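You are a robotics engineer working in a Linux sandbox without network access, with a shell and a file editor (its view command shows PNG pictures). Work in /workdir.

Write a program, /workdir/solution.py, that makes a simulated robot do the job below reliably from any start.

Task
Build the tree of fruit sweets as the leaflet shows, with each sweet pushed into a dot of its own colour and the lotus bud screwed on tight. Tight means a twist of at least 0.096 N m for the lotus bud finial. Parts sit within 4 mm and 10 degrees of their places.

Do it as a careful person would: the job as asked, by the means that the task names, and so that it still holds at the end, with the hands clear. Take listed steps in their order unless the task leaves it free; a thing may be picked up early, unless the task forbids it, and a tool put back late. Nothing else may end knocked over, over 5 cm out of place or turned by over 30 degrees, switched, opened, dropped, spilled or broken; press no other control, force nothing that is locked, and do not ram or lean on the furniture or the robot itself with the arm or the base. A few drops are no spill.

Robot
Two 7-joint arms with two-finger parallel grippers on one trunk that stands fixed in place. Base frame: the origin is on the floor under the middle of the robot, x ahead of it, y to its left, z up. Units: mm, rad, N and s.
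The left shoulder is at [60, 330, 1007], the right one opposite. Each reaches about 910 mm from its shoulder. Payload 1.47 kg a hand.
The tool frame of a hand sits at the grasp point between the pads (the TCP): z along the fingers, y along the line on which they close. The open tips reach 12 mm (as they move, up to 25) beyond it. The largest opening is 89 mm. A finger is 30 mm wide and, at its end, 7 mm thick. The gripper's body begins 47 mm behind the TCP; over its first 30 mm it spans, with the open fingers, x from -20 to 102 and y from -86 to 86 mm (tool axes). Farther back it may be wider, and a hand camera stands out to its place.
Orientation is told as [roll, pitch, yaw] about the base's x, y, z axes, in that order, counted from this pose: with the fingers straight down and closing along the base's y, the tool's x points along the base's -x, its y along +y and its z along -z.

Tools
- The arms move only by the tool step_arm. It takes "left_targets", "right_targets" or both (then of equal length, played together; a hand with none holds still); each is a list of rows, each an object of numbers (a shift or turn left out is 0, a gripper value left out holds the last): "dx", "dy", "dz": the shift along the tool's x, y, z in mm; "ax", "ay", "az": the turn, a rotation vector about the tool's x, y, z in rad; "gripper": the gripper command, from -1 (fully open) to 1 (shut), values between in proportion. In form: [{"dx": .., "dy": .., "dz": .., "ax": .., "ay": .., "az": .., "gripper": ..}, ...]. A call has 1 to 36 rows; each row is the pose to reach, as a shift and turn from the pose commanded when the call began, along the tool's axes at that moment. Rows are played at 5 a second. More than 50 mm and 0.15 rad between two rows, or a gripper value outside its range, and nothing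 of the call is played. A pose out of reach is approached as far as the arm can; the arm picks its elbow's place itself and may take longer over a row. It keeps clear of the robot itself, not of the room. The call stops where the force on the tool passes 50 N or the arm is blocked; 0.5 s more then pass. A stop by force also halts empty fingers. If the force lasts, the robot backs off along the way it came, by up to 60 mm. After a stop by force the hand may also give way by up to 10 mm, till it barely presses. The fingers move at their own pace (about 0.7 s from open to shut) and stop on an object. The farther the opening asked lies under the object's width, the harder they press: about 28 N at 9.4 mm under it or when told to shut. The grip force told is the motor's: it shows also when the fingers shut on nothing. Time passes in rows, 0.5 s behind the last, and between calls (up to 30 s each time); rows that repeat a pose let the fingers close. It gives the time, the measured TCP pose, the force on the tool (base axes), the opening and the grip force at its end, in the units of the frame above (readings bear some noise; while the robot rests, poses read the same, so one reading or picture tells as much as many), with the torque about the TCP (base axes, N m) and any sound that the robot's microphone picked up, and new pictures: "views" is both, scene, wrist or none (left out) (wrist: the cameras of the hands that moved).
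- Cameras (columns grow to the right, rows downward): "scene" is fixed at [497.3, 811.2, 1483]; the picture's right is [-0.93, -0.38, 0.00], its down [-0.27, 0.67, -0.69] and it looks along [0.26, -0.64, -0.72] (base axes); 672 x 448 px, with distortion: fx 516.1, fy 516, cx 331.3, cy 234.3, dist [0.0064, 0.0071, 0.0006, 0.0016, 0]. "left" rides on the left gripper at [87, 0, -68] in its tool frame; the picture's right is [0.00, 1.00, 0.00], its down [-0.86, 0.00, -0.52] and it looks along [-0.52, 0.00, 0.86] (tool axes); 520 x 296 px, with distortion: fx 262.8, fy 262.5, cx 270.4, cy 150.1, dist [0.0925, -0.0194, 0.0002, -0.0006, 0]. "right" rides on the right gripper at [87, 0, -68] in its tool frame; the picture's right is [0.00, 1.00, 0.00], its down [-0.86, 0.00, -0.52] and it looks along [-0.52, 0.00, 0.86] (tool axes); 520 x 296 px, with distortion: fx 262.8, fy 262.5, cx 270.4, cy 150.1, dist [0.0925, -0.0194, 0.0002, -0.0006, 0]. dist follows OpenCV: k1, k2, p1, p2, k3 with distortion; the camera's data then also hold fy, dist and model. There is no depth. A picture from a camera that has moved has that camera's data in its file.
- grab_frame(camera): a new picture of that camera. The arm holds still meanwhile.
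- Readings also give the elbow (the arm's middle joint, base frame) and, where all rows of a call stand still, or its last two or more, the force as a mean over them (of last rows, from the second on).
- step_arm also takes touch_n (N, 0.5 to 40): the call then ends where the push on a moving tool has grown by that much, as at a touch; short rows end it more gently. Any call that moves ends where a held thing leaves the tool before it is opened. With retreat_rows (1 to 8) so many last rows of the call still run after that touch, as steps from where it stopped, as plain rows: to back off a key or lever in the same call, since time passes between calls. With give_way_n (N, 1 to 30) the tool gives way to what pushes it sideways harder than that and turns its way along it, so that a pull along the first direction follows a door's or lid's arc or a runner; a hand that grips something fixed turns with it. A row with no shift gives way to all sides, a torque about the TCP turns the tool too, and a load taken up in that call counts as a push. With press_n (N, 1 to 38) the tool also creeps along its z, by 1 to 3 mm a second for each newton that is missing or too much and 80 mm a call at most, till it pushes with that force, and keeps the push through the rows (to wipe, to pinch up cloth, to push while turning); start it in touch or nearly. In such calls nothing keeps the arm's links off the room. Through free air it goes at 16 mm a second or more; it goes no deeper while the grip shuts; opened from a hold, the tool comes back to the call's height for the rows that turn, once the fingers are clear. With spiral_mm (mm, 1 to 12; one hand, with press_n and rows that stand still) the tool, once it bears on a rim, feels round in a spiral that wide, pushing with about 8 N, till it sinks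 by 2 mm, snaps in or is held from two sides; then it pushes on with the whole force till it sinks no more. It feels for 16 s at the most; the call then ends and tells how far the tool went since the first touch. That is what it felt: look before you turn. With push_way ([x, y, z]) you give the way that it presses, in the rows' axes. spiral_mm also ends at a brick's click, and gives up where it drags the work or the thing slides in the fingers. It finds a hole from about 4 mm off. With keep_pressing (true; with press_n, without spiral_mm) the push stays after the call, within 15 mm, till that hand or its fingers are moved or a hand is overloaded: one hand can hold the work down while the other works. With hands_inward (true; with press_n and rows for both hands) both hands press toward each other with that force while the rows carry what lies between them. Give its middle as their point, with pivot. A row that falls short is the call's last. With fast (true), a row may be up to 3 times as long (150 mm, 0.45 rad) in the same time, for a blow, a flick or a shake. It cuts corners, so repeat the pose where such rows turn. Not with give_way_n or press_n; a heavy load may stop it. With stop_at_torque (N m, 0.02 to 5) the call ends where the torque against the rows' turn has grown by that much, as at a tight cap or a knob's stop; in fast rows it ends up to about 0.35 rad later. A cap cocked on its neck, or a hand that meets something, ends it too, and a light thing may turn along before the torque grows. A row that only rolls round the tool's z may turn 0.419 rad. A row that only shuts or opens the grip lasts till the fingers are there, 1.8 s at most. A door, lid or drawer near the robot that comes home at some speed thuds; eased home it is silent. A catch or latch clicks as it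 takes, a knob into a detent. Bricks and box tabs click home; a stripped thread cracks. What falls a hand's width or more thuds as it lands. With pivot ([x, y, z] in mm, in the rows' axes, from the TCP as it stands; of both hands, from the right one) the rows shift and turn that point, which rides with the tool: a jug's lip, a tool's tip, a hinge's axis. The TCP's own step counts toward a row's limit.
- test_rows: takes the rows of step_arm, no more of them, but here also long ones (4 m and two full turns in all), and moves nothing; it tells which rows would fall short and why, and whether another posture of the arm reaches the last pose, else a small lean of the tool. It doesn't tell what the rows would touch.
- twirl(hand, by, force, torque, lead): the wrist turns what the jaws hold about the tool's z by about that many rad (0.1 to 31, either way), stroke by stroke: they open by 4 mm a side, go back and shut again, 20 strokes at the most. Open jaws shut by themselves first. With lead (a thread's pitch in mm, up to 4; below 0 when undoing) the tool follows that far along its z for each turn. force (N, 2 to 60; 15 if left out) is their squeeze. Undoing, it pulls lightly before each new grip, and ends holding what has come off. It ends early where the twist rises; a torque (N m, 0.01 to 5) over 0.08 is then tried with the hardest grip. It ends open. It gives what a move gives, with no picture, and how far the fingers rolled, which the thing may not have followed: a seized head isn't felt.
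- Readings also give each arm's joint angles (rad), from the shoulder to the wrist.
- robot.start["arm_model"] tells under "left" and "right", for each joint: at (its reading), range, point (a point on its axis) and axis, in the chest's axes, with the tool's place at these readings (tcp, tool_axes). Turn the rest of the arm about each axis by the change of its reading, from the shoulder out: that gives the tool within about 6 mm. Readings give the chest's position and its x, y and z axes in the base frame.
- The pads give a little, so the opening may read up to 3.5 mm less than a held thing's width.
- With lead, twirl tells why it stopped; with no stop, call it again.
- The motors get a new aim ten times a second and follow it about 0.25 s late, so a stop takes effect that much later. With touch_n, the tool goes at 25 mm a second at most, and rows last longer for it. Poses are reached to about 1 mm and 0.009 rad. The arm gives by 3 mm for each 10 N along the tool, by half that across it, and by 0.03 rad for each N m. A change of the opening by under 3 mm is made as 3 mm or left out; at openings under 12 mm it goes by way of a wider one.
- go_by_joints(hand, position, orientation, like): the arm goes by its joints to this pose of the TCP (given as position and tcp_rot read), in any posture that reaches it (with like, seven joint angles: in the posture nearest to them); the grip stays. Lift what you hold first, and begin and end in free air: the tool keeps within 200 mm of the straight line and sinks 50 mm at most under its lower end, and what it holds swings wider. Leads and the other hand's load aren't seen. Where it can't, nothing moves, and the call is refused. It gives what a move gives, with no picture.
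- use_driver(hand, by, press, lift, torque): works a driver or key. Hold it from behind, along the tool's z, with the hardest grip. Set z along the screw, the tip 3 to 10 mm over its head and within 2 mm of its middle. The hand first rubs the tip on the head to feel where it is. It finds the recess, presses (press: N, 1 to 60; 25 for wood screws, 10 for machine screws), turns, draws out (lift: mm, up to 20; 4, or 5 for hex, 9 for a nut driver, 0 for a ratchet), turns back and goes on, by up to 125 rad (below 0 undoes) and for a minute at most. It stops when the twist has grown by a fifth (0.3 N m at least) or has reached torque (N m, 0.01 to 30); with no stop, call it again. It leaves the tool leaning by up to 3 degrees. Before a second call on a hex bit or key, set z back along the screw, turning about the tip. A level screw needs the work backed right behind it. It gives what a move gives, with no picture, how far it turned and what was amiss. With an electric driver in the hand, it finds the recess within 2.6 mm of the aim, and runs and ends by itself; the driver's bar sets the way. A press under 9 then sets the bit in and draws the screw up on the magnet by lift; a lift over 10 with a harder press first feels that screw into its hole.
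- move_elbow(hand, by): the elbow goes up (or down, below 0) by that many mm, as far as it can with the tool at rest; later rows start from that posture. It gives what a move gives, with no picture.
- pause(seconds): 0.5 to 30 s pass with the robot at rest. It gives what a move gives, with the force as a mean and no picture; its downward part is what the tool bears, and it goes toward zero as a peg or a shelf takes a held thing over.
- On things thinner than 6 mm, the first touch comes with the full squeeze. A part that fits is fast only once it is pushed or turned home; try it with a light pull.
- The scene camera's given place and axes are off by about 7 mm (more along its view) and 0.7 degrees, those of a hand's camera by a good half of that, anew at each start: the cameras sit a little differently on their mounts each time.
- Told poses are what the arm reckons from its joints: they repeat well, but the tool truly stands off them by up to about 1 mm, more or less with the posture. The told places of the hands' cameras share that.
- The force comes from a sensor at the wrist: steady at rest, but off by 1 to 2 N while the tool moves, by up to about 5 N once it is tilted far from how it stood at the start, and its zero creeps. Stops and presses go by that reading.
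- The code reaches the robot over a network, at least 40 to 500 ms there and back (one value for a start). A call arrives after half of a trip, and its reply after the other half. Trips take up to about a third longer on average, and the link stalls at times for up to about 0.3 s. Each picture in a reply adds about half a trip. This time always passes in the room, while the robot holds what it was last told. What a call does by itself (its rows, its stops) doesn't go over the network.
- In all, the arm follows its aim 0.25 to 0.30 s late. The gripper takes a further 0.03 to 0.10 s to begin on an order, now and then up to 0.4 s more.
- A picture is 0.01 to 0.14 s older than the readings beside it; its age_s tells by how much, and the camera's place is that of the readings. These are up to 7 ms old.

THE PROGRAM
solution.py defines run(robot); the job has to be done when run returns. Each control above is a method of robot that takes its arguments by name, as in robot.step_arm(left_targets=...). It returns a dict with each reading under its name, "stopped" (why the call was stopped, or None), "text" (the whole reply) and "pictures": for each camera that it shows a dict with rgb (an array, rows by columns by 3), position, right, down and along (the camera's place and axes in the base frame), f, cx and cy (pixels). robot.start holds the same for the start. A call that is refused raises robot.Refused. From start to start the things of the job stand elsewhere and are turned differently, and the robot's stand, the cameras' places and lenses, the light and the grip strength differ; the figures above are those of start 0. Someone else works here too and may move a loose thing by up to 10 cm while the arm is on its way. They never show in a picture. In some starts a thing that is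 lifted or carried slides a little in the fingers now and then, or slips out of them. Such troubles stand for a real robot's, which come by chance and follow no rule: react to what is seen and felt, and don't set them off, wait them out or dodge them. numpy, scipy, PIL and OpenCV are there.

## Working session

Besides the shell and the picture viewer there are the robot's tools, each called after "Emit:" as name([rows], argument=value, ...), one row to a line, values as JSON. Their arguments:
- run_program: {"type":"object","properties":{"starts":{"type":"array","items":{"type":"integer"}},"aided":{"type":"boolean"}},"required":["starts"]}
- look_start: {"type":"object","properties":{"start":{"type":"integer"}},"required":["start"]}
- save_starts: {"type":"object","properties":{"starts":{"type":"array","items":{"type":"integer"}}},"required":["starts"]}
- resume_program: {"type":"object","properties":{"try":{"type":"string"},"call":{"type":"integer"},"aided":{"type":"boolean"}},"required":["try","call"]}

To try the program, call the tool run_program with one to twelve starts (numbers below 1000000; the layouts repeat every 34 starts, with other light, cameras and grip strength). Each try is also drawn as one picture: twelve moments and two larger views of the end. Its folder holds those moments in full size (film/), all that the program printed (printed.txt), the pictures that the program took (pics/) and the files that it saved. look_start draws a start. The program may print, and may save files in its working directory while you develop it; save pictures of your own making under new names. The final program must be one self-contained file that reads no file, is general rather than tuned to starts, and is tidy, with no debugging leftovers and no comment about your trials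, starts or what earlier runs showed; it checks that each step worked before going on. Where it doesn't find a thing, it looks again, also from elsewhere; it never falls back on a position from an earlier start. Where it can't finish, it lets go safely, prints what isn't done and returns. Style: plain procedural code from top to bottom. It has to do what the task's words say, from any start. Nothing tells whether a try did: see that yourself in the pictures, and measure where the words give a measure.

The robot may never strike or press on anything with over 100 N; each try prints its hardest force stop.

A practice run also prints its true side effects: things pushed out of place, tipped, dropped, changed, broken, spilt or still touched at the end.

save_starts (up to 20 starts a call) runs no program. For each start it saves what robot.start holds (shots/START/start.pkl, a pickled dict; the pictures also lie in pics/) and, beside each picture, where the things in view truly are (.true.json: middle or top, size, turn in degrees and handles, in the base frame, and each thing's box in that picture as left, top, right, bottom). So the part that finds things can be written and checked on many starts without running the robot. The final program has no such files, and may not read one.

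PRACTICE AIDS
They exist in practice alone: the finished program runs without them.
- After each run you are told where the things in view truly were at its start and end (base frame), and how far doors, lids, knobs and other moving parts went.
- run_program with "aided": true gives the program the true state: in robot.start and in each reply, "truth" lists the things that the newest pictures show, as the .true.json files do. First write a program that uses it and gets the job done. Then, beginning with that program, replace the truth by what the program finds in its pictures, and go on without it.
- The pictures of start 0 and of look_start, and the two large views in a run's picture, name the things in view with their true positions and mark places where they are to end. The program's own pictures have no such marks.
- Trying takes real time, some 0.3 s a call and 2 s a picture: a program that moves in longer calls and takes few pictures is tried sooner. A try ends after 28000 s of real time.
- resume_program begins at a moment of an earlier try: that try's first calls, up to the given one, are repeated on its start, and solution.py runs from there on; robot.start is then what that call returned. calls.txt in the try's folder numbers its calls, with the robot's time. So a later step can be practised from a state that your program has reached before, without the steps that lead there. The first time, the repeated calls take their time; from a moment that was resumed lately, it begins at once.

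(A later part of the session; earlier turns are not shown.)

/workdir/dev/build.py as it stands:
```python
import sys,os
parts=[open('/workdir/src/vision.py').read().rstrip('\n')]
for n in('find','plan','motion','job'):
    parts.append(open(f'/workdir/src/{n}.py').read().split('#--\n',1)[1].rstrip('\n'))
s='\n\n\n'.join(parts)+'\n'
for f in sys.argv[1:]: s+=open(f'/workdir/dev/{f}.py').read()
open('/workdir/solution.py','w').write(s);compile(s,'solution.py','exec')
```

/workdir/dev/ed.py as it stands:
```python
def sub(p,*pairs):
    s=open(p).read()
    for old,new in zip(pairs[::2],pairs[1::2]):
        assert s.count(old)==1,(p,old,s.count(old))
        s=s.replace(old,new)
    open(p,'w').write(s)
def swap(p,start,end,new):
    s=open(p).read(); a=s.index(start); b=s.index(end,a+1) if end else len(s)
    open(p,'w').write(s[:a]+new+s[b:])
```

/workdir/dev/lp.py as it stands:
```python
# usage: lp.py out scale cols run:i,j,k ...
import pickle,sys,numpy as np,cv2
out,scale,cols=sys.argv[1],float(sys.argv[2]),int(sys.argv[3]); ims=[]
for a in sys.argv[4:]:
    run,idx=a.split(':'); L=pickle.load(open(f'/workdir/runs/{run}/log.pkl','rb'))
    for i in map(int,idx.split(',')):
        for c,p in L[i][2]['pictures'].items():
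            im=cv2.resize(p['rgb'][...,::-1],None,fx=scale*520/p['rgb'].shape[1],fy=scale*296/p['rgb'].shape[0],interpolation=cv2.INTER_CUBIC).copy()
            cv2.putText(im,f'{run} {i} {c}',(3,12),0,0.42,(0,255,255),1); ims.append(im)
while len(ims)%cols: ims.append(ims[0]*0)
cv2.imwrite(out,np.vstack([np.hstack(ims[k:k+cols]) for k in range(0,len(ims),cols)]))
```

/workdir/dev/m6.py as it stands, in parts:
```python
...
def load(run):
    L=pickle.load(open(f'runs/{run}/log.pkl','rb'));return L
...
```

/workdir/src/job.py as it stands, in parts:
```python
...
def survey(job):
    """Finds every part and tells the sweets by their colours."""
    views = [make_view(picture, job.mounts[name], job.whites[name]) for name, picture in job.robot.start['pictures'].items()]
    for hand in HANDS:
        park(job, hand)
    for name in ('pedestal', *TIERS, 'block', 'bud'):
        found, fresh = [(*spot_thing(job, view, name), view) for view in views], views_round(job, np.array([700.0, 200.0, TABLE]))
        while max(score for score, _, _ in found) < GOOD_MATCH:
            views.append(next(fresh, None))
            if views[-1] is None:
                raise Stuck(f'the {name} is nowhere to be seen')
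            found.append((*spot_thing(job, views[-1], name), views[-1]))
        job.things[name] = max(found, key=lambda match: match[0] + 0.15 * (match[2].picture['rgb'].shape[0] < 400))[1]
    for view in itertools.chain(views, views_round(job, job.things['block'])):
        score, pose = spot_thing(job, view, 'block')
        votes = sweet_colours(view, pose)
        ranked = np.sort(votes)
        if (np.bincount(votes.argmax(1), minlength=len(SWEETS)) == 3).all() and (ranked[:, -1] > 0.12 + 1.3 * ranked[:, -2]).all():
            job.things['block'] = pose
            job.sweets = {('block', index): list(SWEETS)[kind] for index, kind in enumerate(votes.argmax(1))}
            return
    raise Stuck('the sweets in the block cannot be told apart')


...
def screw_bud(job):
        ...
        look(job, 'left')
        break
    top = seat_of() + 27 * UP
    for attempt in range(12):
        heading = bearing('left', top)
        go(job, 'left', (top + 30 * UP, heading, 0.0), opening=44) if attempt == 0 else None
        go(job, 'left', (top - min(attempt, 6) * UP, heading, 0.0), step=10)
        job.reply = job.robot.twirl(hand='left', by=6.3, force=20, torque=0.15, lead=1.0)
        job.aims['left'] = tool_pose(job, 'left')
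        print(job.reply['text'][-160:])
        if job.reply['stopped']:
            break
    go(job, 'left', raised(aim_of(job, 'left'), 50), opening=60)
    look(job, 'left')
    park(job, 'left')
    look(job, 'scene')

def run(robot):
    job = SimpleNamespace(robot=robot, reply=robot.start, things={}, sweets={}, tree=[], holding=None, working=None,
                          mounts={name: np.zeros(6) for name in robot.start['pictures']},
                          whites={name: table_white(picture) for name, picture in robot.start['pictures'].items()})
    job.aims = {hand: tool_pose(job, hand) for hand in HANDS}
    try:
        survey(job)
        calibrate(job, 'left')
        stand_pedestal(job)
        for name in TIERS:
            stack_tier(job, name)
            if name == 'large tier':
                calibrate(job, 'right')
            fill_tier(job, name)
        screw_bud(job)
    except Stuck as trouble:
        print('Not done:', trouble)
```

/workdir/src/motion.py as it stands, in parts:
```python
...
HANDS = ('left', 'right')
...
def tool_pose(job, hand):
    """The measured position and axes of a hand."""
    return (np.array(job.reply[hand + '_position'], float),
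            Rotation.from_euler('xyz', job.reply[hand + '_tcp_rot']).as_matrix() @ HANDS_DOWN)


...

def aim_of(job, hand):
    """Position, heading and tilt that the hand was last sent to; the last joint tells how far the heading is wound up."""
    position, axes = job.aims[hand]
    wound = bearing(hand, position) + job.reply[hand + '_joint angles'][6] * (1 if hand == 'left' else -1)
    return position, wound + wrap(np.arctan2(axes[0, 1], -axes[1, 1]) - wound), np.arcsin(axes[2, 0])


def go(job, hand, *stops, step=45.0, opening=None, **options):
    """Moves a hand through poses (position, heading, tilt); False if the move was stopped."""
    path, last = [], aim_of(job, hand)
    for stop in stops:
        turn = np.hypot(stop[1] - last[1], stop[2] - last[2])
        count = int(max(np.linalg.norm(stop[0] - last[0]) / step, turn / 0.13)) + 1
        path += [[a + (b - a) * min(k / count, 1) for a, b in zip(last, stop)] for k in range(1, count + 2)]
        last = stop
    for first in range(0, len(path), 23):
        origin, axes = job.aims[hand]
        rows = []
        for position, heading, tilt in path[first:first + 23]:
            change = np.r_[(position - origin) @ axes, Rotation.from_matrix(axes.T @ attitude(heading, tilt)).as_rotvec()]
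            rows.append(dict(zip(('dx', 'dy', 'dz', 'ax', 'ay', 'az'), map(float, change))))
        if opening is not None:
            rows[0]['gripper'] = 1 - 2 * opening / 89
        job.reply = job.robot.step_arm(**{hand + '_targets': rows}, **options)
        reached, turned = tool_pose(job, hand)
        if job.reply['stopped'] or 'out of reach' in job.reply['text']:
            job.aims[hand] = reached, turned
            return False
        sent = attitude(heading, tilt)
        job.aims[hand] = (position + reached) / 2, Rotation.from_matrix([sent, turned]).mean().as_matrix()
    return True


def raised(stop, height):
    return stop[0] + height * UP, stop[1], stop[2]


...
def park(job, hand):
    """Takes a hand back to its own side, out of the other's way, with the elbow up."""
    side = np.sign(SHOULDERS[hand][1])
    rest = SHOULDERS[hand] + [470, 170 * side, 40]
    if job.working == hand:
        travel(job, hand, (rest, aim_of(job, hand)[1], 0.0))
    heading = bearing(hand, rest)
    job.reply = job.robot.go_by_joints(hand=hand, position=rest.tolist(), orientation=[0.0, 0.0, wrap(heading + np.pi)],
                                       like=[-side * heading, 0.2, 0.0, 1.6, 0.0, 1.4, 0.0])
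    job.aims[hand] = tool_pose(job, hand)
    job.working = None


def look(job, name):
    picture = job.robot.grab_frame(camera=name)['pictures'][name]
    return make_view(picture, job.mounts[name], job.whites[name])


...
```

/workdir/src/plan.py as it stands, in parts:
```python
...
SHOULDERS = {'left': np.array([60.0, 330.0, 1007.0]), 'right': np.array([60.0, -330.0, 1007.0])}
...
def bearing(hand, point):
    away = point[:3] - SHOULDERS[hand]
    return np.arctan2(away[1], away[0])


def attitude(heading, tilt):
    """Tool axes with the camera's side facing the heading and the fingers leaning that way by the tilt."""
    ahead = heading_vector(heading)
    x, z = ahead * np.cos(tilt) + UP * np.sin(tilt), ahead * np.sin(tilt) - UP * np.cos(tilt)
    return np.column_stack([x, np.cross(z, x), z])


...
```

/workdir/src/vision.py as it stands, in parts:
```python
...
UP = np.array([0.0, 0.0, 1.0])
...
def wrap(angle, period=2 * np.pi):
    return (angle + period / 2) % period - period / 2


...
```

```bash
cd /workdir; python dev/lp.py /tmp/a.png 1.0 3 013_start3:38,40,42,231,233,235,247,249,251 013_start8:201,203,227; python - <<'E'
import pickle,numpy as np
for s,idx in ((0,(40,42,44)),(3,(38,40,42,249,233)),(6,(38,40,42)),(8,(40,42,44,187,203))):
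    L=pickle.load(open(f'/workdir/runs/013_start{s}/log.pkl','rb'))
    seen=set()
    for i in idx:
        for t in L[i][2]['truth']:
            if ('bud' in t['name'] or 'rose' in t['name'] and t['tilt']>3) and str(t['centre']) not in seen: seen.add(str(t['centre'])); print(s,i,t)
E
```

```text
(no output)
```

View /tmp/a.png

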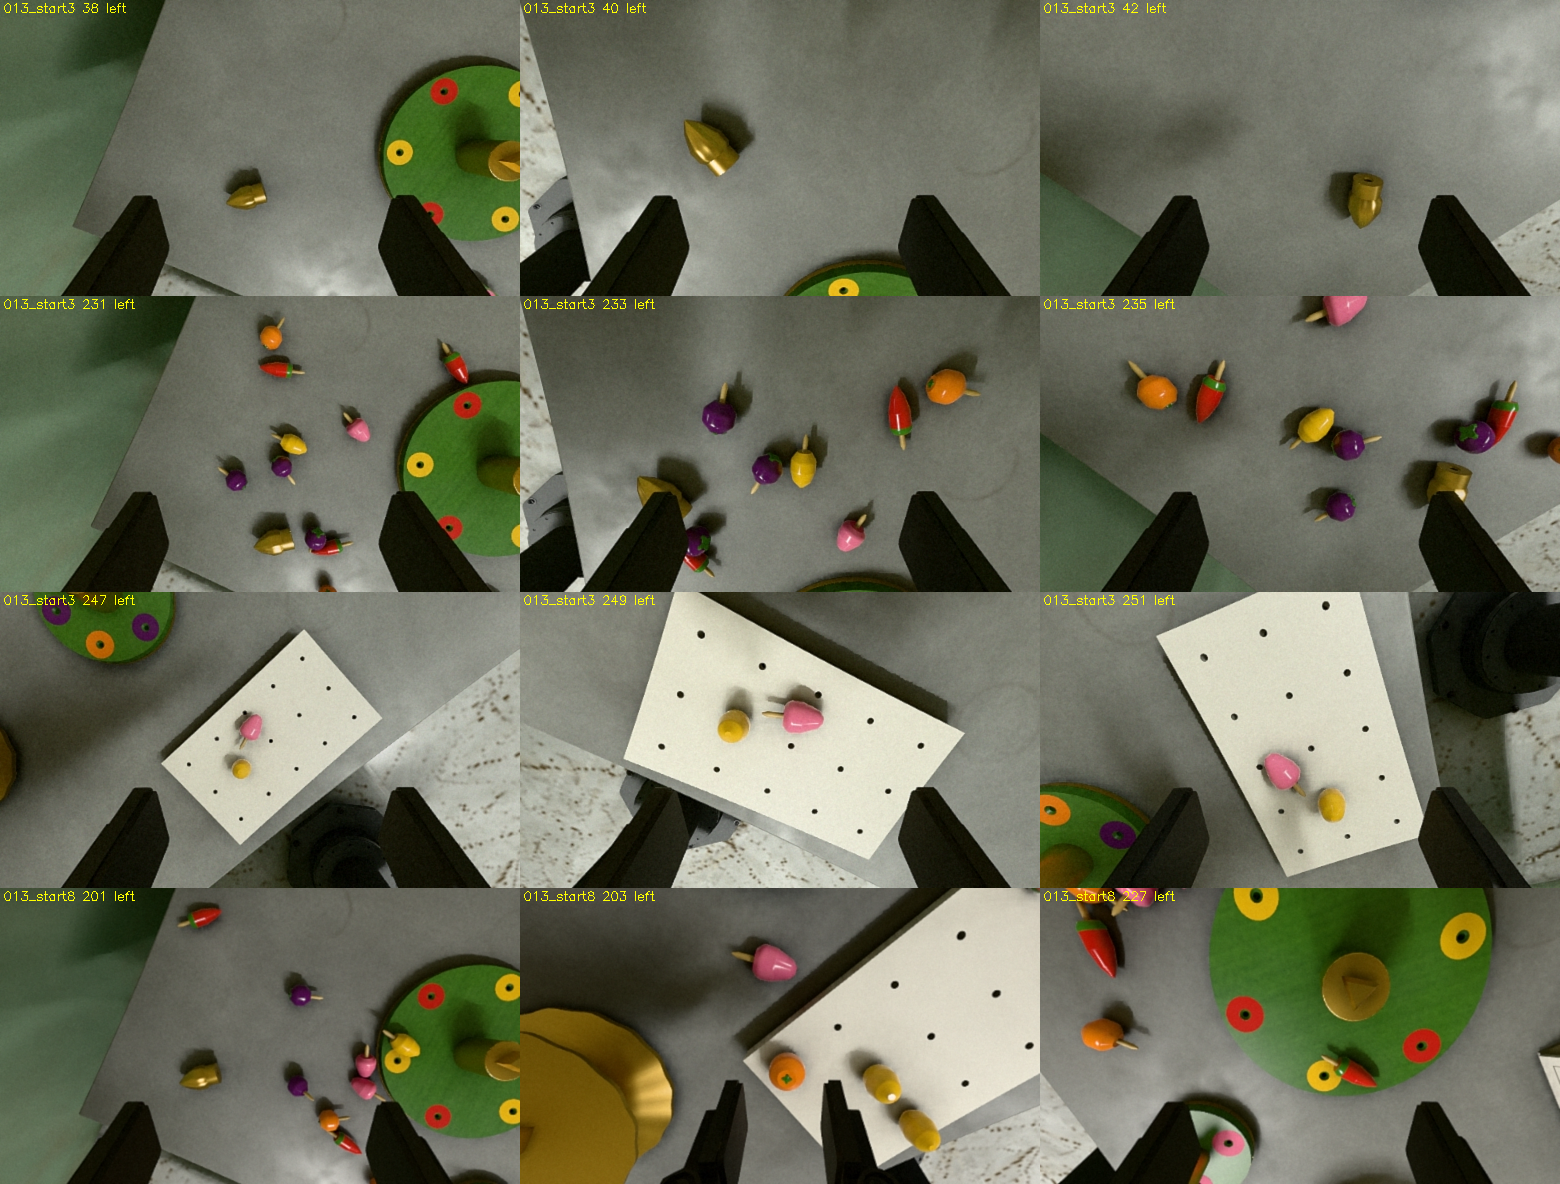

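```bash
cd /workdir; python - <<'E'
import pickle,numpy as np
np.set_printoptions(suppress=True,precision=3,linewidth=200)
L=pickle.load(open('runs/013_start3/log.pkl','rb'))
m=L[0][2]['arm_model']['left']
print(type(m), m.keys() if isinstance(m,dict) else len(m))
for k,v in m.items():
    if isinstance(v,list) and isinstance(v[0],dict):
        for j in v: print(j)
    else: print(k,v)
print([j['range'] for j in L[0][2]['arm_model']['right']['joints']])
E
cat dev/m9.py | head -30; grep -l "test_rows" dev/*.py
```

```text
<class 'dict'> dict_keys(['at', 'range', 'point', 'axis', 'slides', 'tcp', 'tool_axes'])
at [1.81811, -0.53494, -1.309, 2.0258, -0.53529, 1.3083, -2.4398]
range [[-3.05433, 3.05433], [-2.02458, 2.05949], [-3.05433, 3.05433], [-0.05236, 3.15905], [-3.05433, 3.05433], [-1.65806, 3.10669], [-3.05433, 3.05433]]
point [[60.0, 330.0, 0.0], [60.0, 330.0, 0.0], [96.6, 474.8, 252.1], [142.9, 451.1, 259.0], [434.2, 256.5, 234.5], [434.2, 256.5, 234.5], [492.2, 207.4, 137.5]]
axis [[0.0, 0.0, -1.0], [0.9696, -0.2449, 0.0], [-0.1248, -0.4943, -0.8603], [0.4545, 0.7423, -0.4924], [-0.7374, 0.6236, 0.2595], [0.6458, 0.7635, 0.0002], [-0.0001, -0.0002, 1.0]]
slides [False, False, False, False, False, False, False]
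tcp [492.2, 207.4, -12.3]
tool_axes [[-1.0, 0.0002, -0.0001], [0.0002, 1.0, 0.0002], [0.0001, 0.0002, -1.0]]
import sys,pickle;sys.path.insert(0,'src')
from find import *
mount,wh=pickle.load(open('dev/cal0.pkl','rb'))
L4=pickle.load(open('runs/004_start0/log.pkl','rb'));L5=pickle.load(open('runs/005_start0/log.pkl','rb'))
def polar(L,i,c,xy,z0):
    p=L[i][1]['pictures'][c];v=make_view(p,mount[c],wh[c]);C=np.array([*xy,z0])
    a,r=np.meshgrid(np.arange(0,2*np.pi,.004),np.arange(76,54,-1/7))
    uv=project(v,C+r[...,None]*heading_vector(a)).astype(np.float32)
    im=cv2.remap(p['rgb'],uv,None,cv2.INTER_CUBIC)
    for k in (60,65,70): im[(76-k)*7,::3]=(0,0,255)
    w=np.subtract(TINTS['yellow'],1);w-=w.mean();f=sample(v.rgb@(w/(w@w)).astype(np.float32),uv)
    return np.vstack([im,np.repeat(np.clip(f*200,0,255).astype(np.uint8)[::2,:,None],3,2)])
ims=[polar(L5,11,'left',(762,177),772),polar(L5,12,'left',(762,177),772),polar(L4,5,'left',(762,177),772),polar(L4,5,'left',(762,177),722),polar(L5,24,'left',(607,175.5),772)]
cv2.imwrite('v/a.png',np.vstack(ims)[...,::-1])
dev/e1.pyTraceback (most recent call last):
  File "<stdin>", line 10, in <module>
KeyError: 'joints'
```

```bash
cd /workdir; python - <<'E'
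import sys; sys.path.insert(0,'dev')
from ed import *
swap('src/motion.py','def aim_of','def go(','''def aim_of(job, hand):
    """Position, heading and tilt that the hand was last sent to."""
    position, axes, wound = job.aims[hand]
    return position, wound + wrap(np.arctan2(axes[0, 1], -axes[1, 1]) - wound), np.arctan2(axes[2, 0], -axes[2, 2])


def take_bearings(job, hand):
    """Aims a hand where it stands; with its fingers down, the last joint tells how far its heading is wound up."""
    position, axes = tool_pose(job, hand)
    job.aims[hand] = position, axes, bearing(hand, position) + job.reply[hand + '_joint angles'][6] * np.sign(SHOULDERS[hand][1])


''')
sub('src/motion.py',"origin, axes = job.aims[hand]\n","origin, axes, _ = job.aims[hand]\n",
"            job.aims[hand] = reached, turned\n","            job.aims[hand] = reached, turned, min((row[1] for row in path), key=lambda its: np.linalg.norm(attitude(its, 0)[:, 1] - turned[:, 1]))\n",
".mean().as_matrix()\n",".mean().as_matrix(), heading\n","    job.aims[hand] = tool_pose(job, hand)\n    job.working = None","    take_bearings(job, hand)\n    job.working = None")
sub('src/job.py',"    job.aims = {hand: tool_pose(job, hand) for hand in HANDS}\n","    for hand in HANDS:\n        take_bearings(job, hand)\n","tree=[], holding","tree=[], aims={}, holding","job.aims['left'] = tool_pose(job, 'left')","take_bearings(job, 'left')")
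E
cat > dev/tilt.py <<'E'


def run(robot):
    job = SimpleNamespace(robot=robot, reply=robot.start, things={}, sweets={}, tree=[], aims={}, holding=None, working=None, mounts={}, whites={})
    for hand in HANDS: take_bearings(job, hand)
    for hand in HANDS: park(job, hand)
    k = int(abs(robot.start['left_position'][0]) * 10) % 2
    def rep(tag, hand, ok, stop, t0):
        p, a = tool_pose(job, hand)
        print('R', tag, ok, f"{job.reply['time'] - t0:.1f}s", np.round(np.linalg.norm(p - stop[0]), 1), np.round(Rotation.from_matrix(a.T @ attitude(*stop[1:])).magnitude(), 2), ' '.join(f'{x:.1f}' for x in job.reply[hand + '_joint angles']), np.round(job.reply[hand + '_elbow']), (job.reply['stopped'] or '')[:60], *[l[60:170] for l in job.reply['text'].split('\n') if 'out of reach' in l])
    for hand, at, cases in (('left', [620, 540, 830.], [(55, 0), (55, .6), (55, -.6), (55, 1.2), (55, -1.2), (-30, 0), (-30, 1.2), (-30, -1.2), (-30, 2.3), (-30, -2.3)]),
                            ('left', [560, 150, 900.], [(65, 0), (65, .6), (65, -.6), (65, -1.1), (88, 0), (88, .6), (88, -.6)]),
                            ('right', [560, 100, 900.], [(65, 0), (88, 0), (88, -.6), (88, .6)])):
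        at = np.array(at); b = bearing(hand, at)
        for tilt, turn in cases:
            top = (at + 90 * UP, b + turn, 0.0); stop = (at, b + turn, np.radians(tilt))
            go(job, hand, top); t0 = job.reply['time']
            ok = go(job, hand, raised(stop, 60), stop); rep(f'{hand} {tilt} {turn}', hand, ok, stop, t0); t0 = job.reply['time']
            if (tilt, turn) in ((55, 0), (88, 0), (55, -1.2)): look(job, 'scene') if False else robot.grab_frame(camera='scene')
            ok = go(job, hand, raised(aim_of(job, hand), 60), top); rep('   back', hand, ok, top, t0)
            if not ok or abs(job.reply[hand + '_joint angles'][4]) > 1: job.working = None; park(job, hand)
        job.working = None; park(job, hand)
E
python dev/build.py tilt wrap
```

```text
(no output)
```

Emit:
run_program(starts=[0])

```text
start 0: the program ran to its end; ended at 224 s after 75 calls; force stops 0; side effects: none; picture: runs/014_start0/film.png
truly, at the start (base frame, mm): gold pedestal middle [762.0, 177.0, 752.0], turned -78.0 degrees; large leaf tier middle [779.0, 398.0, 756.0], turned -90.0 degrees; mango sweet middle [623.0, -17.0, 751.0], turned -88.0 degrees; chilli sweet middle [668.0, -60.0, 754.0], turned -88.0 degrees; mango sweet middle [581.0, -107.0, 751.0], turned -88.0 degrees; chilli sweet middle [625.0, -105.0, 754.0], turned -88.0 degrees; mango sweet middle [579.0, -19.0, 751.0], turned -88.0 degrees; chilli sweet middle [671.0, -148.0, 754.0], turned -88.0 degrees; medium leaf tier middle [808.0, -13.0, 757.0], turned -101.0 degrees; orange sweet middle [622.0, 27.0, 746.0], turned -88.0 degrees; mangosteen sweet middle [667.0, -16.0, 747.0], turned -88.0 degrees; orange sweet middle [627.0, -149.0, 746.0], turned -88.0 degrees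; mangosteen sweet middle [580.0, -63.0, 747.0], turned -88.0 degrees; orange sweet middle [666.0, 28.0, 746.0], turned -88.0 degrees; mangosteen sweet middle [583.0, -151.0, 747.0], turned -88.0 degrees; small leaf tier middle [589.0, 361.0, 756.0], turned -95.0 degrees
truly, at the end (base frame, mm): gold pedestal middle [762.0, 177.0, 752.0], turned -78.0 degrees; large leaf tier middle [779.0, 398.0, 756.0], turned -90.0 degrees; mango sweet middle [623.0, -17.0, 751.0], turned -88.0 degrees; mango sweet middle [581.0, -107.0, 751.0], turned -88.0 degrees; chilli sweet middle [625.0, -105.0, 754.0], turned -88.0 degrees; mango sweet middle [579.0, -19.0, 751.0], turned -88.0 degrees; chilli sweet middle [671.0, -148.0, 754.0], turned -88.0 degrees; medium leaf tier middle [808.0, -13.0, 757.0], turned -101.0 degrees; orange sweet middle [622.0, 27.0, 746.0], turned -88.0 degrees; mangosteen sweet middle [667.0, -16.0, 747.0], turned -88.0 degrees; orange sweet middle [627.0, -149.0, 746.0], turned -88.0 degrees; mangosteen sweet middle [580.0, -63.0, 747.0], turned -88.0 degrees; orange sweet middle [666.0, 28.0, 746.0], turned -88.0 degrees; mangosteen sweet middle [583.0, -151.0, 747.0], turned -88.0 degrees; small leaf tier middle [589.0, 361.0, 756.0], turned -95.0 degrees; rose apple sweet middle [669.0, -104.0, 749.0], turned -88.0 degrees
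real 571 calls 75
```

```bash
cd /workdir; grep "^R" runs/014_start0/dev.txt | cut -c1-200
```

```text
R left 55 0 True 3.2s 0.2 0.01 -0.4 0.6 0.0 2.4 0.0 -0.7 -0.0 [ 248.  402. 1226.] 
R    back True 3.3s 0.4 0.0 -0.3 0.5 -0.0 1.5 0.0 1.1 -0.0 [ 229.  391. 1244.] 
R left 55 0.6 True 3.1s 0.6 0.0 0.3 0.5 -0.6 2.1 -1.8 0.4 2.5 [ 243.  302. 1240.] 
R    back True 3.1s 0.5 0.0 -0.3 0.5 -0.1 1.5 0.1 1.1 0.6 [ 232.  384. 1244.] 
R left 55 -0.6 True 3.1s 0.5 0.0 -1.0 0.5 0.6 2.1 1.8 0.4 -2.5 [ 182.  466. 1242.] 
R    back True 3.2s 0.4 0.0 -0.4 0.5 0.1 1.6 -0.0 1.1 -0.6 [ 225.  400. 1245.] 
R left 55 1.2 True 3.1s 0.6 0.0 0.3 0.7 -0.5 1.8 -0.9 0.9 2.2 [ 277.  280. 1205.] 
R    back True 3.1s 1.0 0.0 -0.2 0.5 -0.2 1.5 0.1 1.1 1.1 [ 235.  376. 1243.] 
R left 55 -1.2 True 3.1s 0.5 0.01 -1.1 0.7 0.5 1.8 0.9 0.9 -2.2 [ 191.  510. 1204.] 
R    back True 3.4s 0.4 0.0 -0.5 0.5 0.2 1.5 -0.1 1.1 -1.1 [ 223.  409. 1243.] 
R left -30 0 False 1.7s 64.2 0.09 -0.4 1.2 -0.0 0.4 0.0 2.0 -0.0 [ 332.  433. 1069.]  w 5 (row 5: the arm is stretched; short by 5.0 mm and 0.087 rad)
R    back False 0.9s 16.9 0.44 -0.4 1.2 -0.0 0.4 0.0 2.0 -0.0 [ 331.  432. 1075.]  w 1 (row 1: the arm is stretched; short by 21.0 mm and 0.0 rad)
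R left -30 1.2 True 2.5s 0.9 0.0 -0.5 0.8 0.0 1.3 0.5 1.4 0.9 [ 273.  454. 1174.] 
R    back True 2.5s 0.9 0.01 -0.2 0.5 -0.1 1.5 0.1 1.1 1.2 [ 234.  381. 1243.] 
R left -30 -1.2 True 2.5s 0.6 0.0 -0.2 0.8 0.1 1.3 -0.5 1.4 -0.8 [ 300.  384. 1174.] 
R    back True 2.5s 0.7 0.0 -0.5 0.5 0.2 1.5 -0.1 1.1 -1.1 [ 222.  411. 1244.] 
R left -30 2.3 True 2.5s 0.8 0.0 -0.4 0.5 -0.1 1.9 0.9 0.6 1.5 [ 223.  396. 1247.] 
R    back True 2.5s 0.7 0.0 -0.1 0.5 -0.3 1.5 0.2 1.1 2.2 [ 241.  365. 1241.] 
R left -30 -2.3 True 2.5s 0.5 0.0 -0.4 0.5 0.2 1.9 -0.9 0.6 -1.5 [ 225.  394. 1246.] 
R    back True 2.5s 0.8 0.0 -0.7 0.5 0.4 1.5 -0.2 1.1 -2.2 [ 215.  431. 1240.] 
R left 65 0 True 3.5s 1.5 0.0 0.9 0.4 -0.6 2.6 -0.1 -1.0 0.3 [ 183.  225. 1257.] 
R    back True 3.8s 0.6 0.0 0.1 0.2 0.3 1.7 -0.0 1.2 0.0 [ 165.  305. 1284.] 
R left 65 0.6 True 3.3s 0.7 0.01 0.2 0.1 0.3 2.4 -2.0 0.8 2.5 [ 139.  294. 1292.] 
R    back True 3.3s 0.4 0.0 0.2 0.2 0.2 1.7 -0.0 1.2 0.6 [ 163.  302. 1285.] 
R left 65 -0.6 True 3.3s 0.4 0.0 -0.0 0.1 0.1 2.4 1.9 0.8 -2.5 [ 147.  323. 1292.] 
R    back True 3.3s 0.2 0.0 0.1 0.2 0.3 1.7 -0.1 1.2 -0.6 [ 166.  306. 1284.] 
R left 65 -1.1 True 3.4s 0.6 0.01 -0.3 0.3 0.3 2.1 1.3 1.1 -2.4 [ 203.  361. 1266.] 
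R    back True 3.3s 0.6 0.01 0.0 0.2 0.4 1.7 -0.1 1.2 -1.0 [ 168.  310. 1284.] 
R left 88 0 True 4.0s 0.6 0.01 0.7 0.8 -0.4 2.5 0.1 -1.6 0.3 [ 260.  182. 1170.] 
R    back True 4.4s 0.6 0.0 -0.2 0.2 0.6 1.7 -0.1 1.2 0.1 [ 173.  324. 1282.] 
R left 88 0.6 True 3.9s 1.3 0.01 -0.1 0.4 0.8 2.5 -2.3 1.5 2.7 [ 215.  306. 1260.] 
R    back True 4.2s 0.7 0.0 -0.2 0.2 0.6 1.7 -0.1 1.2 0.7 [ 173.  322. 1282.] 
R left 88 -0.6 True 3.9s 0.4 0.01 -0.6 0.4 0.6 2.4 2.1 1.2 -2.9 [ 199.  384. 1265.] 
R    back True 3.9s 0.5 0.0 -0.3 0.3 0.8 1.7 -0.2 1.2 -0.5 [ 176.  333. 1281.] 
R right 65 0 True 3.5s 1.5 0.01 1.2 0.7 -0.6 2.2 -0.3 -0.8 0.5 [ 168. -140. 1209.] 
R    back True 3.5s 1.4 0.01 0.4 0.8 0.6 0.9 -0.4 1.5 0.2 [ 266. -205. 1182.] 
R right 88 0 True 4.3s 0.8 0.0 1.0 0.9 -0.4 2.0 0.1 -1.3 0.3 [ 214. -113. 1140.] 
R    back True 4.1s 0.6 0.0 0.5 0.8 0.5 0.9 -0.3 1.5 0.1 [ 261. -199. 1183.] 
R right 88 -0.6 True 3.9s 0.5 0.0 1.0 0.6 -0.0 2.0 -2.2 1.2 2.7 [ 175. -162. 1224.] 
R    back True 4.0s 0.6 0.01 0.5 0.8 0.3 0.9 -0.2 1.5 0.7 [ 254. -194. 1187.] 
R right 88 0.6 True 3.9s 0.6 0.0 -0.6 1.8 1.4 2.1 -0.1 -0.2 -1.7 [ 323. -454.  942.] 
R    back True 4.0s 0.5 0.0 0.5 0.8 0.5 0.9 -0.3 1.5 -0.5 [ 260. -199. 1184.] 
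```

```bash
cd /workdir; cat > dev/sh.py <<'E'
import re,sys
for run in sys.argv[1:]:
    z0=None;out=[];last=None;held=False;kind=''
    for l in open(f'runs/{run}/dev.txt'):
        if l.startswith(('> stack','> plant','> screw')): kind=l[2:7]
        m=re.match(r'\s+#(\d+) ([\d.]+) (\w) (\d+) \[(.*?)\] \[(.*?)\] F.* w ([\d.]+) ([\d.]+)',l)
        if m:
            z=float(m[5].split()[2]); g=float(m[8])>5
            if g and not held: z0=z
            held=g; last=z
        if '= settle' in l:
            d=last-z0; ex={'stack':[52,112,172],'plant':[45,105,165],'screw':[238.7]}[kind]
            e=min((d-x for x in ex),key=abs); out.append(('T' if kind=='stack' else 'B' if kind=='screw' else '')+f'{e:.1f}')
    print(run[4:],*out)
E
python dev/sh.py 012_start{13..16} 012_start{18..23}; grep -l spiral dev/*.py runs/*/solution.py; ls runs/012_start20/pics | head -20 | tr '\n' ' '
```

```text
start13 T0.0 0.6 -0.1 0.0 0.0 0.0 -0.1 T0.0 -0.4 -1.4 -0.1 -0.6 -0.7 -0.1 T0.1 -0.7 -0.3 -0.4
start14 T-0.1 -0.1 1.0 0.2 0.0 0.1 -0.1 T-0.5 -0.7 -0.4 -0.8 0.0 -1.6 -1.1 T0.1 -0.1 -0.4 -0.1 B-0.7
start15 T0.1 -0.1 0.1 0.0 -0.2 0.1 -0.2 T0.0 -2.2 -0.6 -1.1 -1.9 -1.7 -0.3
start16 T0.0 0.0 -0.3 -0.1 -0.1 0.1 -0.1 T-0.2 -1.0 -0.5 -1.6 -1.3 -1.4 0.1 T-0.1 -0.2 -0.6 -0.2 B-0.6
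start18 T-0.1 0.2 0.1 -0.3 0.1 0.0 0.0 T0.0 -1.6 -1.5 -2.0 -1.4 1.3 -1.4 T0.2 -0.3 0.5 -0.4 B-0.7
start19 T0.0 -0.5 -0.2 -0.1 0.2 0.1 -0.1 T0.1 -0.5 -1.5 -1.0 -1.2 -0.3 -0.8 T0.2 -0.3 1.1 -0.2 B-0.6
start20 T-0.1 -0.1 0.2 -0.5 0.0 0.1 0.0 T0.3 -1.6 -1.5 -1.8 -1.9 -0.9 -0.1 T-0.1 -0.7 -0.2 -0.3 B-0.2
start21 T0.0 0.0 -0.1 0.1 0.0 -0.2 -0.2 T-0.1 -1.8 -1.1 -2.0 -1.1 -0.9 -1.3 T-0.1 -0.1 0.2 -0.1 B-0.6
start22 T-0.2 0.0 -0.2 0.0 0.0 -0.1 0.1 T0.1 -0.6 -0.7 -1.5 -0.9 -1.1 -1.2 T0.1 -0.8 -0.6 -0.1 B-0.5
start23 T0.0 0.0 -0.3 -0.4 -0.1 0.1 0.1 T0.0 -0.8 -0.9 -0.2 -2.1 -2.3 -1.4 T0.0 -0.2 0.0 -0.2 B-0.3
000_left.json 000_left.png 000_right.json 000_right.png 000_scene.json 000_scene.png 006_left.json 006_left.png 008_left.json 008_left.png 011_left.json 011_left.png 013_left.json 013_left.png 016_left.json 016_left.png 018_left.json 018_left.png 032_left.json 032_left.png 
```

```bash
cd /workdir; python - <<'E'
import re,cv2,numpy as np,glob
ims=[]
def get(run,n):
    for k in (n,n-1,n+1):
        f=glob.glob(f'runs/{run}/pics/{k:03d}_*.png')
        if f: 
            im=cv2.imread(f[0]); cv2.putText(im,f[0][9:],(3,12),0,0.42,(0,255,255),1); return im
run='012_start20'; L=open(f'runs/{run}/dev.txt').read().split('\n')
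T=[int(re.search(r'#(\d+)',l)[1]) for l in L if 'look' in l and 'tier [' in l]
ims+=[get(run,n) for n in T[1::2]]
S=[int(re.search(r'#(\d+)',L[i+3])[1]) for i,l in enumerate(L) if '= settle' in l and 'look' in L[i+3] and 'measured' not in L[i+4]]
print(T,S)
ims+=[get(run,n) for n in [S[0],S[3],S[7],S[10],S[13]]]
B=[int(re.search(r'#(\d+)',l)[1]) for l in L if 'look' in l][-4]
ims.append(get(run,B))
cv2.imwrite('/tmp/a.png',np.vstack([np.hstack(ims[k:k+3]) for k in (0,3,6)]))
E
```

```text
[46, 48, 161, 163, 265, 267] [82, 96, 110, 124, 140, 154, 184, 198, 212, 226, 240, 256, 286, 300, 316]Traceback (most recent call last):
  File "<stdin>", line 16, in <module>
    return _nx.concatenate(arrs, 0, dtype=dtype, casting=casting)
           ~~~~~~~~~~~~~~~^^^^^^^^^^^^^^^^^^^^^^^^^^^^^^^^^^^^^^^
ValueError: all the input arrays must have same number of dimensions, but the array at index 0 has 1 dimension(s) and the array at index 2 has 3 dimension(s)
```

View /tmp/a.png

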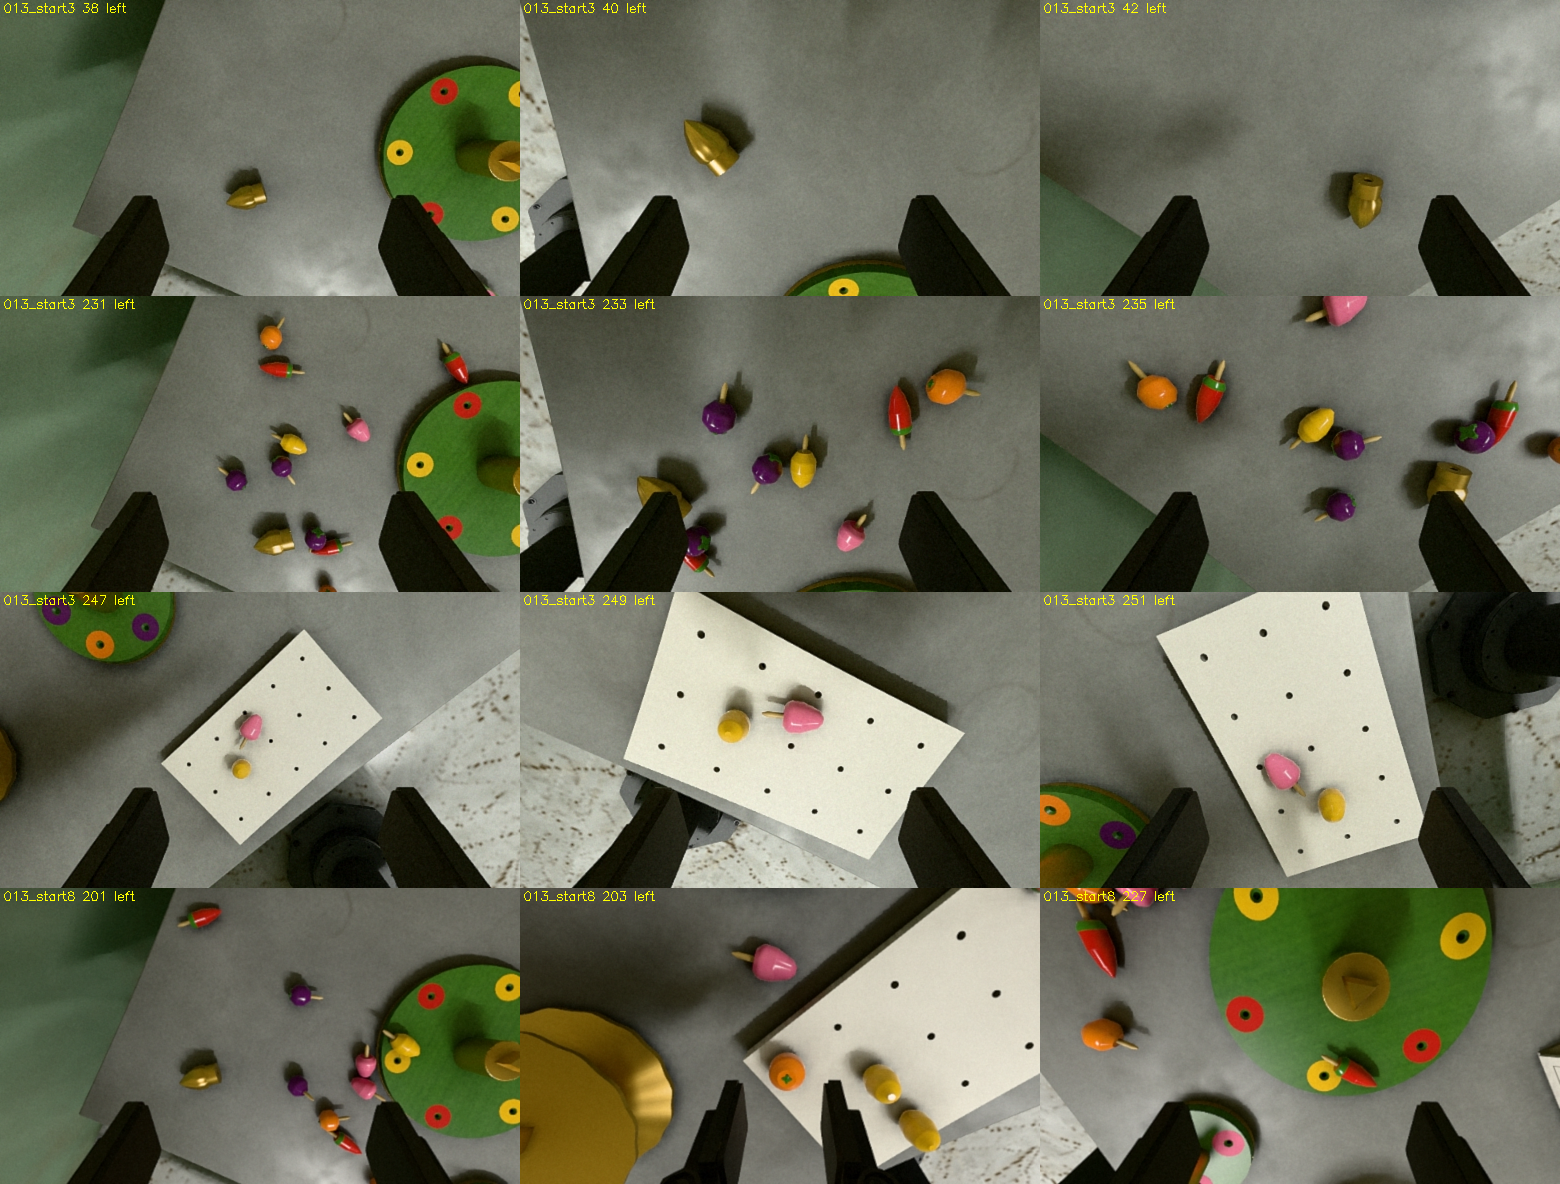

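```bash
cd /workdir; python - <<'E'
import pickle,subprocess
L=pickle.load(open('runs/011_start6/log.pkl','rb'))
T=[i for i,(n,kw,r,st) in enumerate(L) if n=='grab_frame' and st and st['holding'] and st['holding'].grasp.height==40]
S=[i for i,(n,kw,r,st) in enumerate(L) if n=='grab_frame' and st and not st['holding'] and L[i-2][3] and L[i-2][3]['holding'] and L[i-2][3]['holding'].grasp.height<15]
print(T,S)
subprocess.run(['python','dev/lp.py','/tmp/b.png','0.9','3','011_start6:'+','.join(map(str,T[1::2][:3]+[S[k] for k in (0,3,6,8,10,13)]))])
E
```

```text
[74, 76, 189, 191, 293, 295] [110, 124, 138, 154, 168, 182, 212, 226, 240, 254, 270, 284]Traceback (most recent call last):
  File "<stdin>", line 6, in <module>
IndexError: list index out of range
```

```bash
cd /workdir; python dev/lp.py /tmp/b.png 0.9 3 011_start6:76,191,295,110,154,212,240,270,298 && echo ok
```

```text
ok
```

View /tmp/b.png

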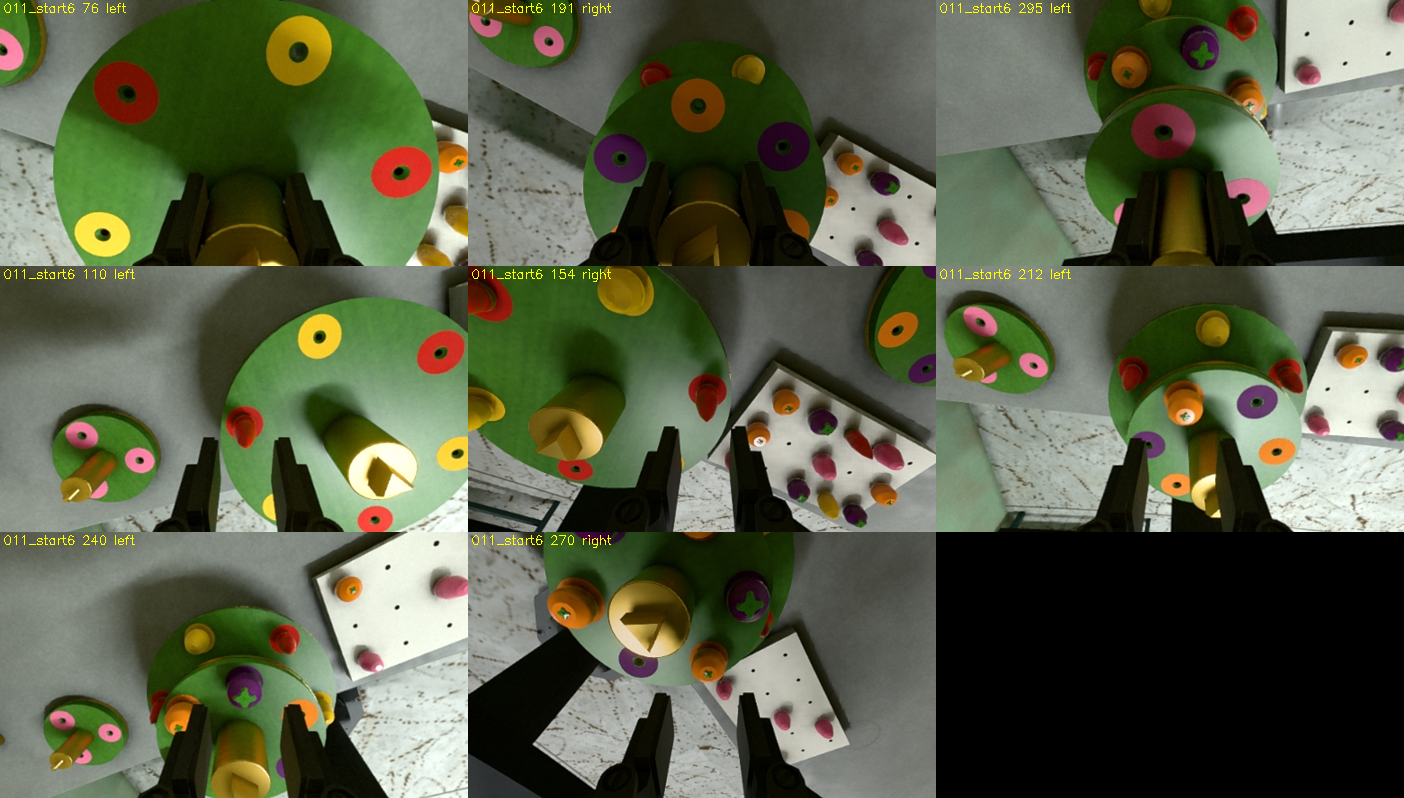

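```bash
cd /workdir; for s in 14 21 22 23; do grep -E " l 0 " runs/012_start$s/dev.txt | tail -1 | sed -E 's/ +/ /g' | cut -c1-330; tail -12 runs/012_start$s/dev.txt | grep -vE "^ +#|^real|bow:"; done; python - <<'E'
import pickle,glob
for f in sorted(glob.glob('/workdir/runs/00[4-9]*/log.pkl')):
    for e in pickle.load(open(f,'rb')):
        r=e[1]
        if 'twist' in r['text'] or 'torque' in str(r['stopped']): print(f[14:25],e[0],r['stopped'],r.get('left_ft_torque'),r['text'].split('\n')[-3:])
E
```

```text
 #354 838.0 l 0 [ 529.8 500.3 1047.3] [ 0. -0.2 -159.9] F [0.0, -0.5, 0.0] T -0.01 w 59.5 0.0 
.1]
chest axes: [[1.0, 0.0, 0.0], [0.0, 1.0, 0.0], [0.0, 0.0, 1.0]]
fingers rolled: 0.14
strokes: 2
stopped: the twist at the wrist rose to the torque asked for
 #347 777.9 l 0 [ 530. 500.2 1046.9] [ 0.1 0.2 -160.1] F [0.3, -0.6, -0.5] T 0.02 w 60.3 0.1 
1]
chest axes: [[1.0, 0.0, 0.0], [0.0, 1.0, 0.0], [0.0, 0.0, 1.0]]
fingers rolled: 0.035
strokes: 2
stopped: the twist at the wrist rose to the torque asked for
 #382 845.4 l 0 [ 529.4 500.3 1047.1] [ -0.2 0. -160.2] F [0.8, 0.5, 0.5] T 0.0 w 60.0 0.0 
0]
chest axes: [[1.0, 0.0, 0.0], [0.0, 1.0, 0.0], [0.0, 0.0, 1.0]]
fingers rolled: 5.952
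strokes: 5
stopped: the twist at the wrist rose to the torque asked for
 #345 739.5 l 0 [ 530.2 500.5 1046.5] [ 0.2 -0.1 -160.2] F [-0.1, -0.1, -0.5] T 0.0 w 59.7 0.1 
1]
chest axes: [[1.0, 0.0, 0.0], [0.0, 1.0, 0.0], [0.0, 0.0, 1.0]]
fingers rolled: 5.411
strokes: 4
stopped: the twist at the wrist rose to the torque asked for
009_start0/  the twist at the wrist rose to the torque asked for [-0.04, -0.03, 0.01] ['fingers rolled: 0.017', 'strokes: 2', 'stopped: the twist at the wrist rose to the torque asked for']
```

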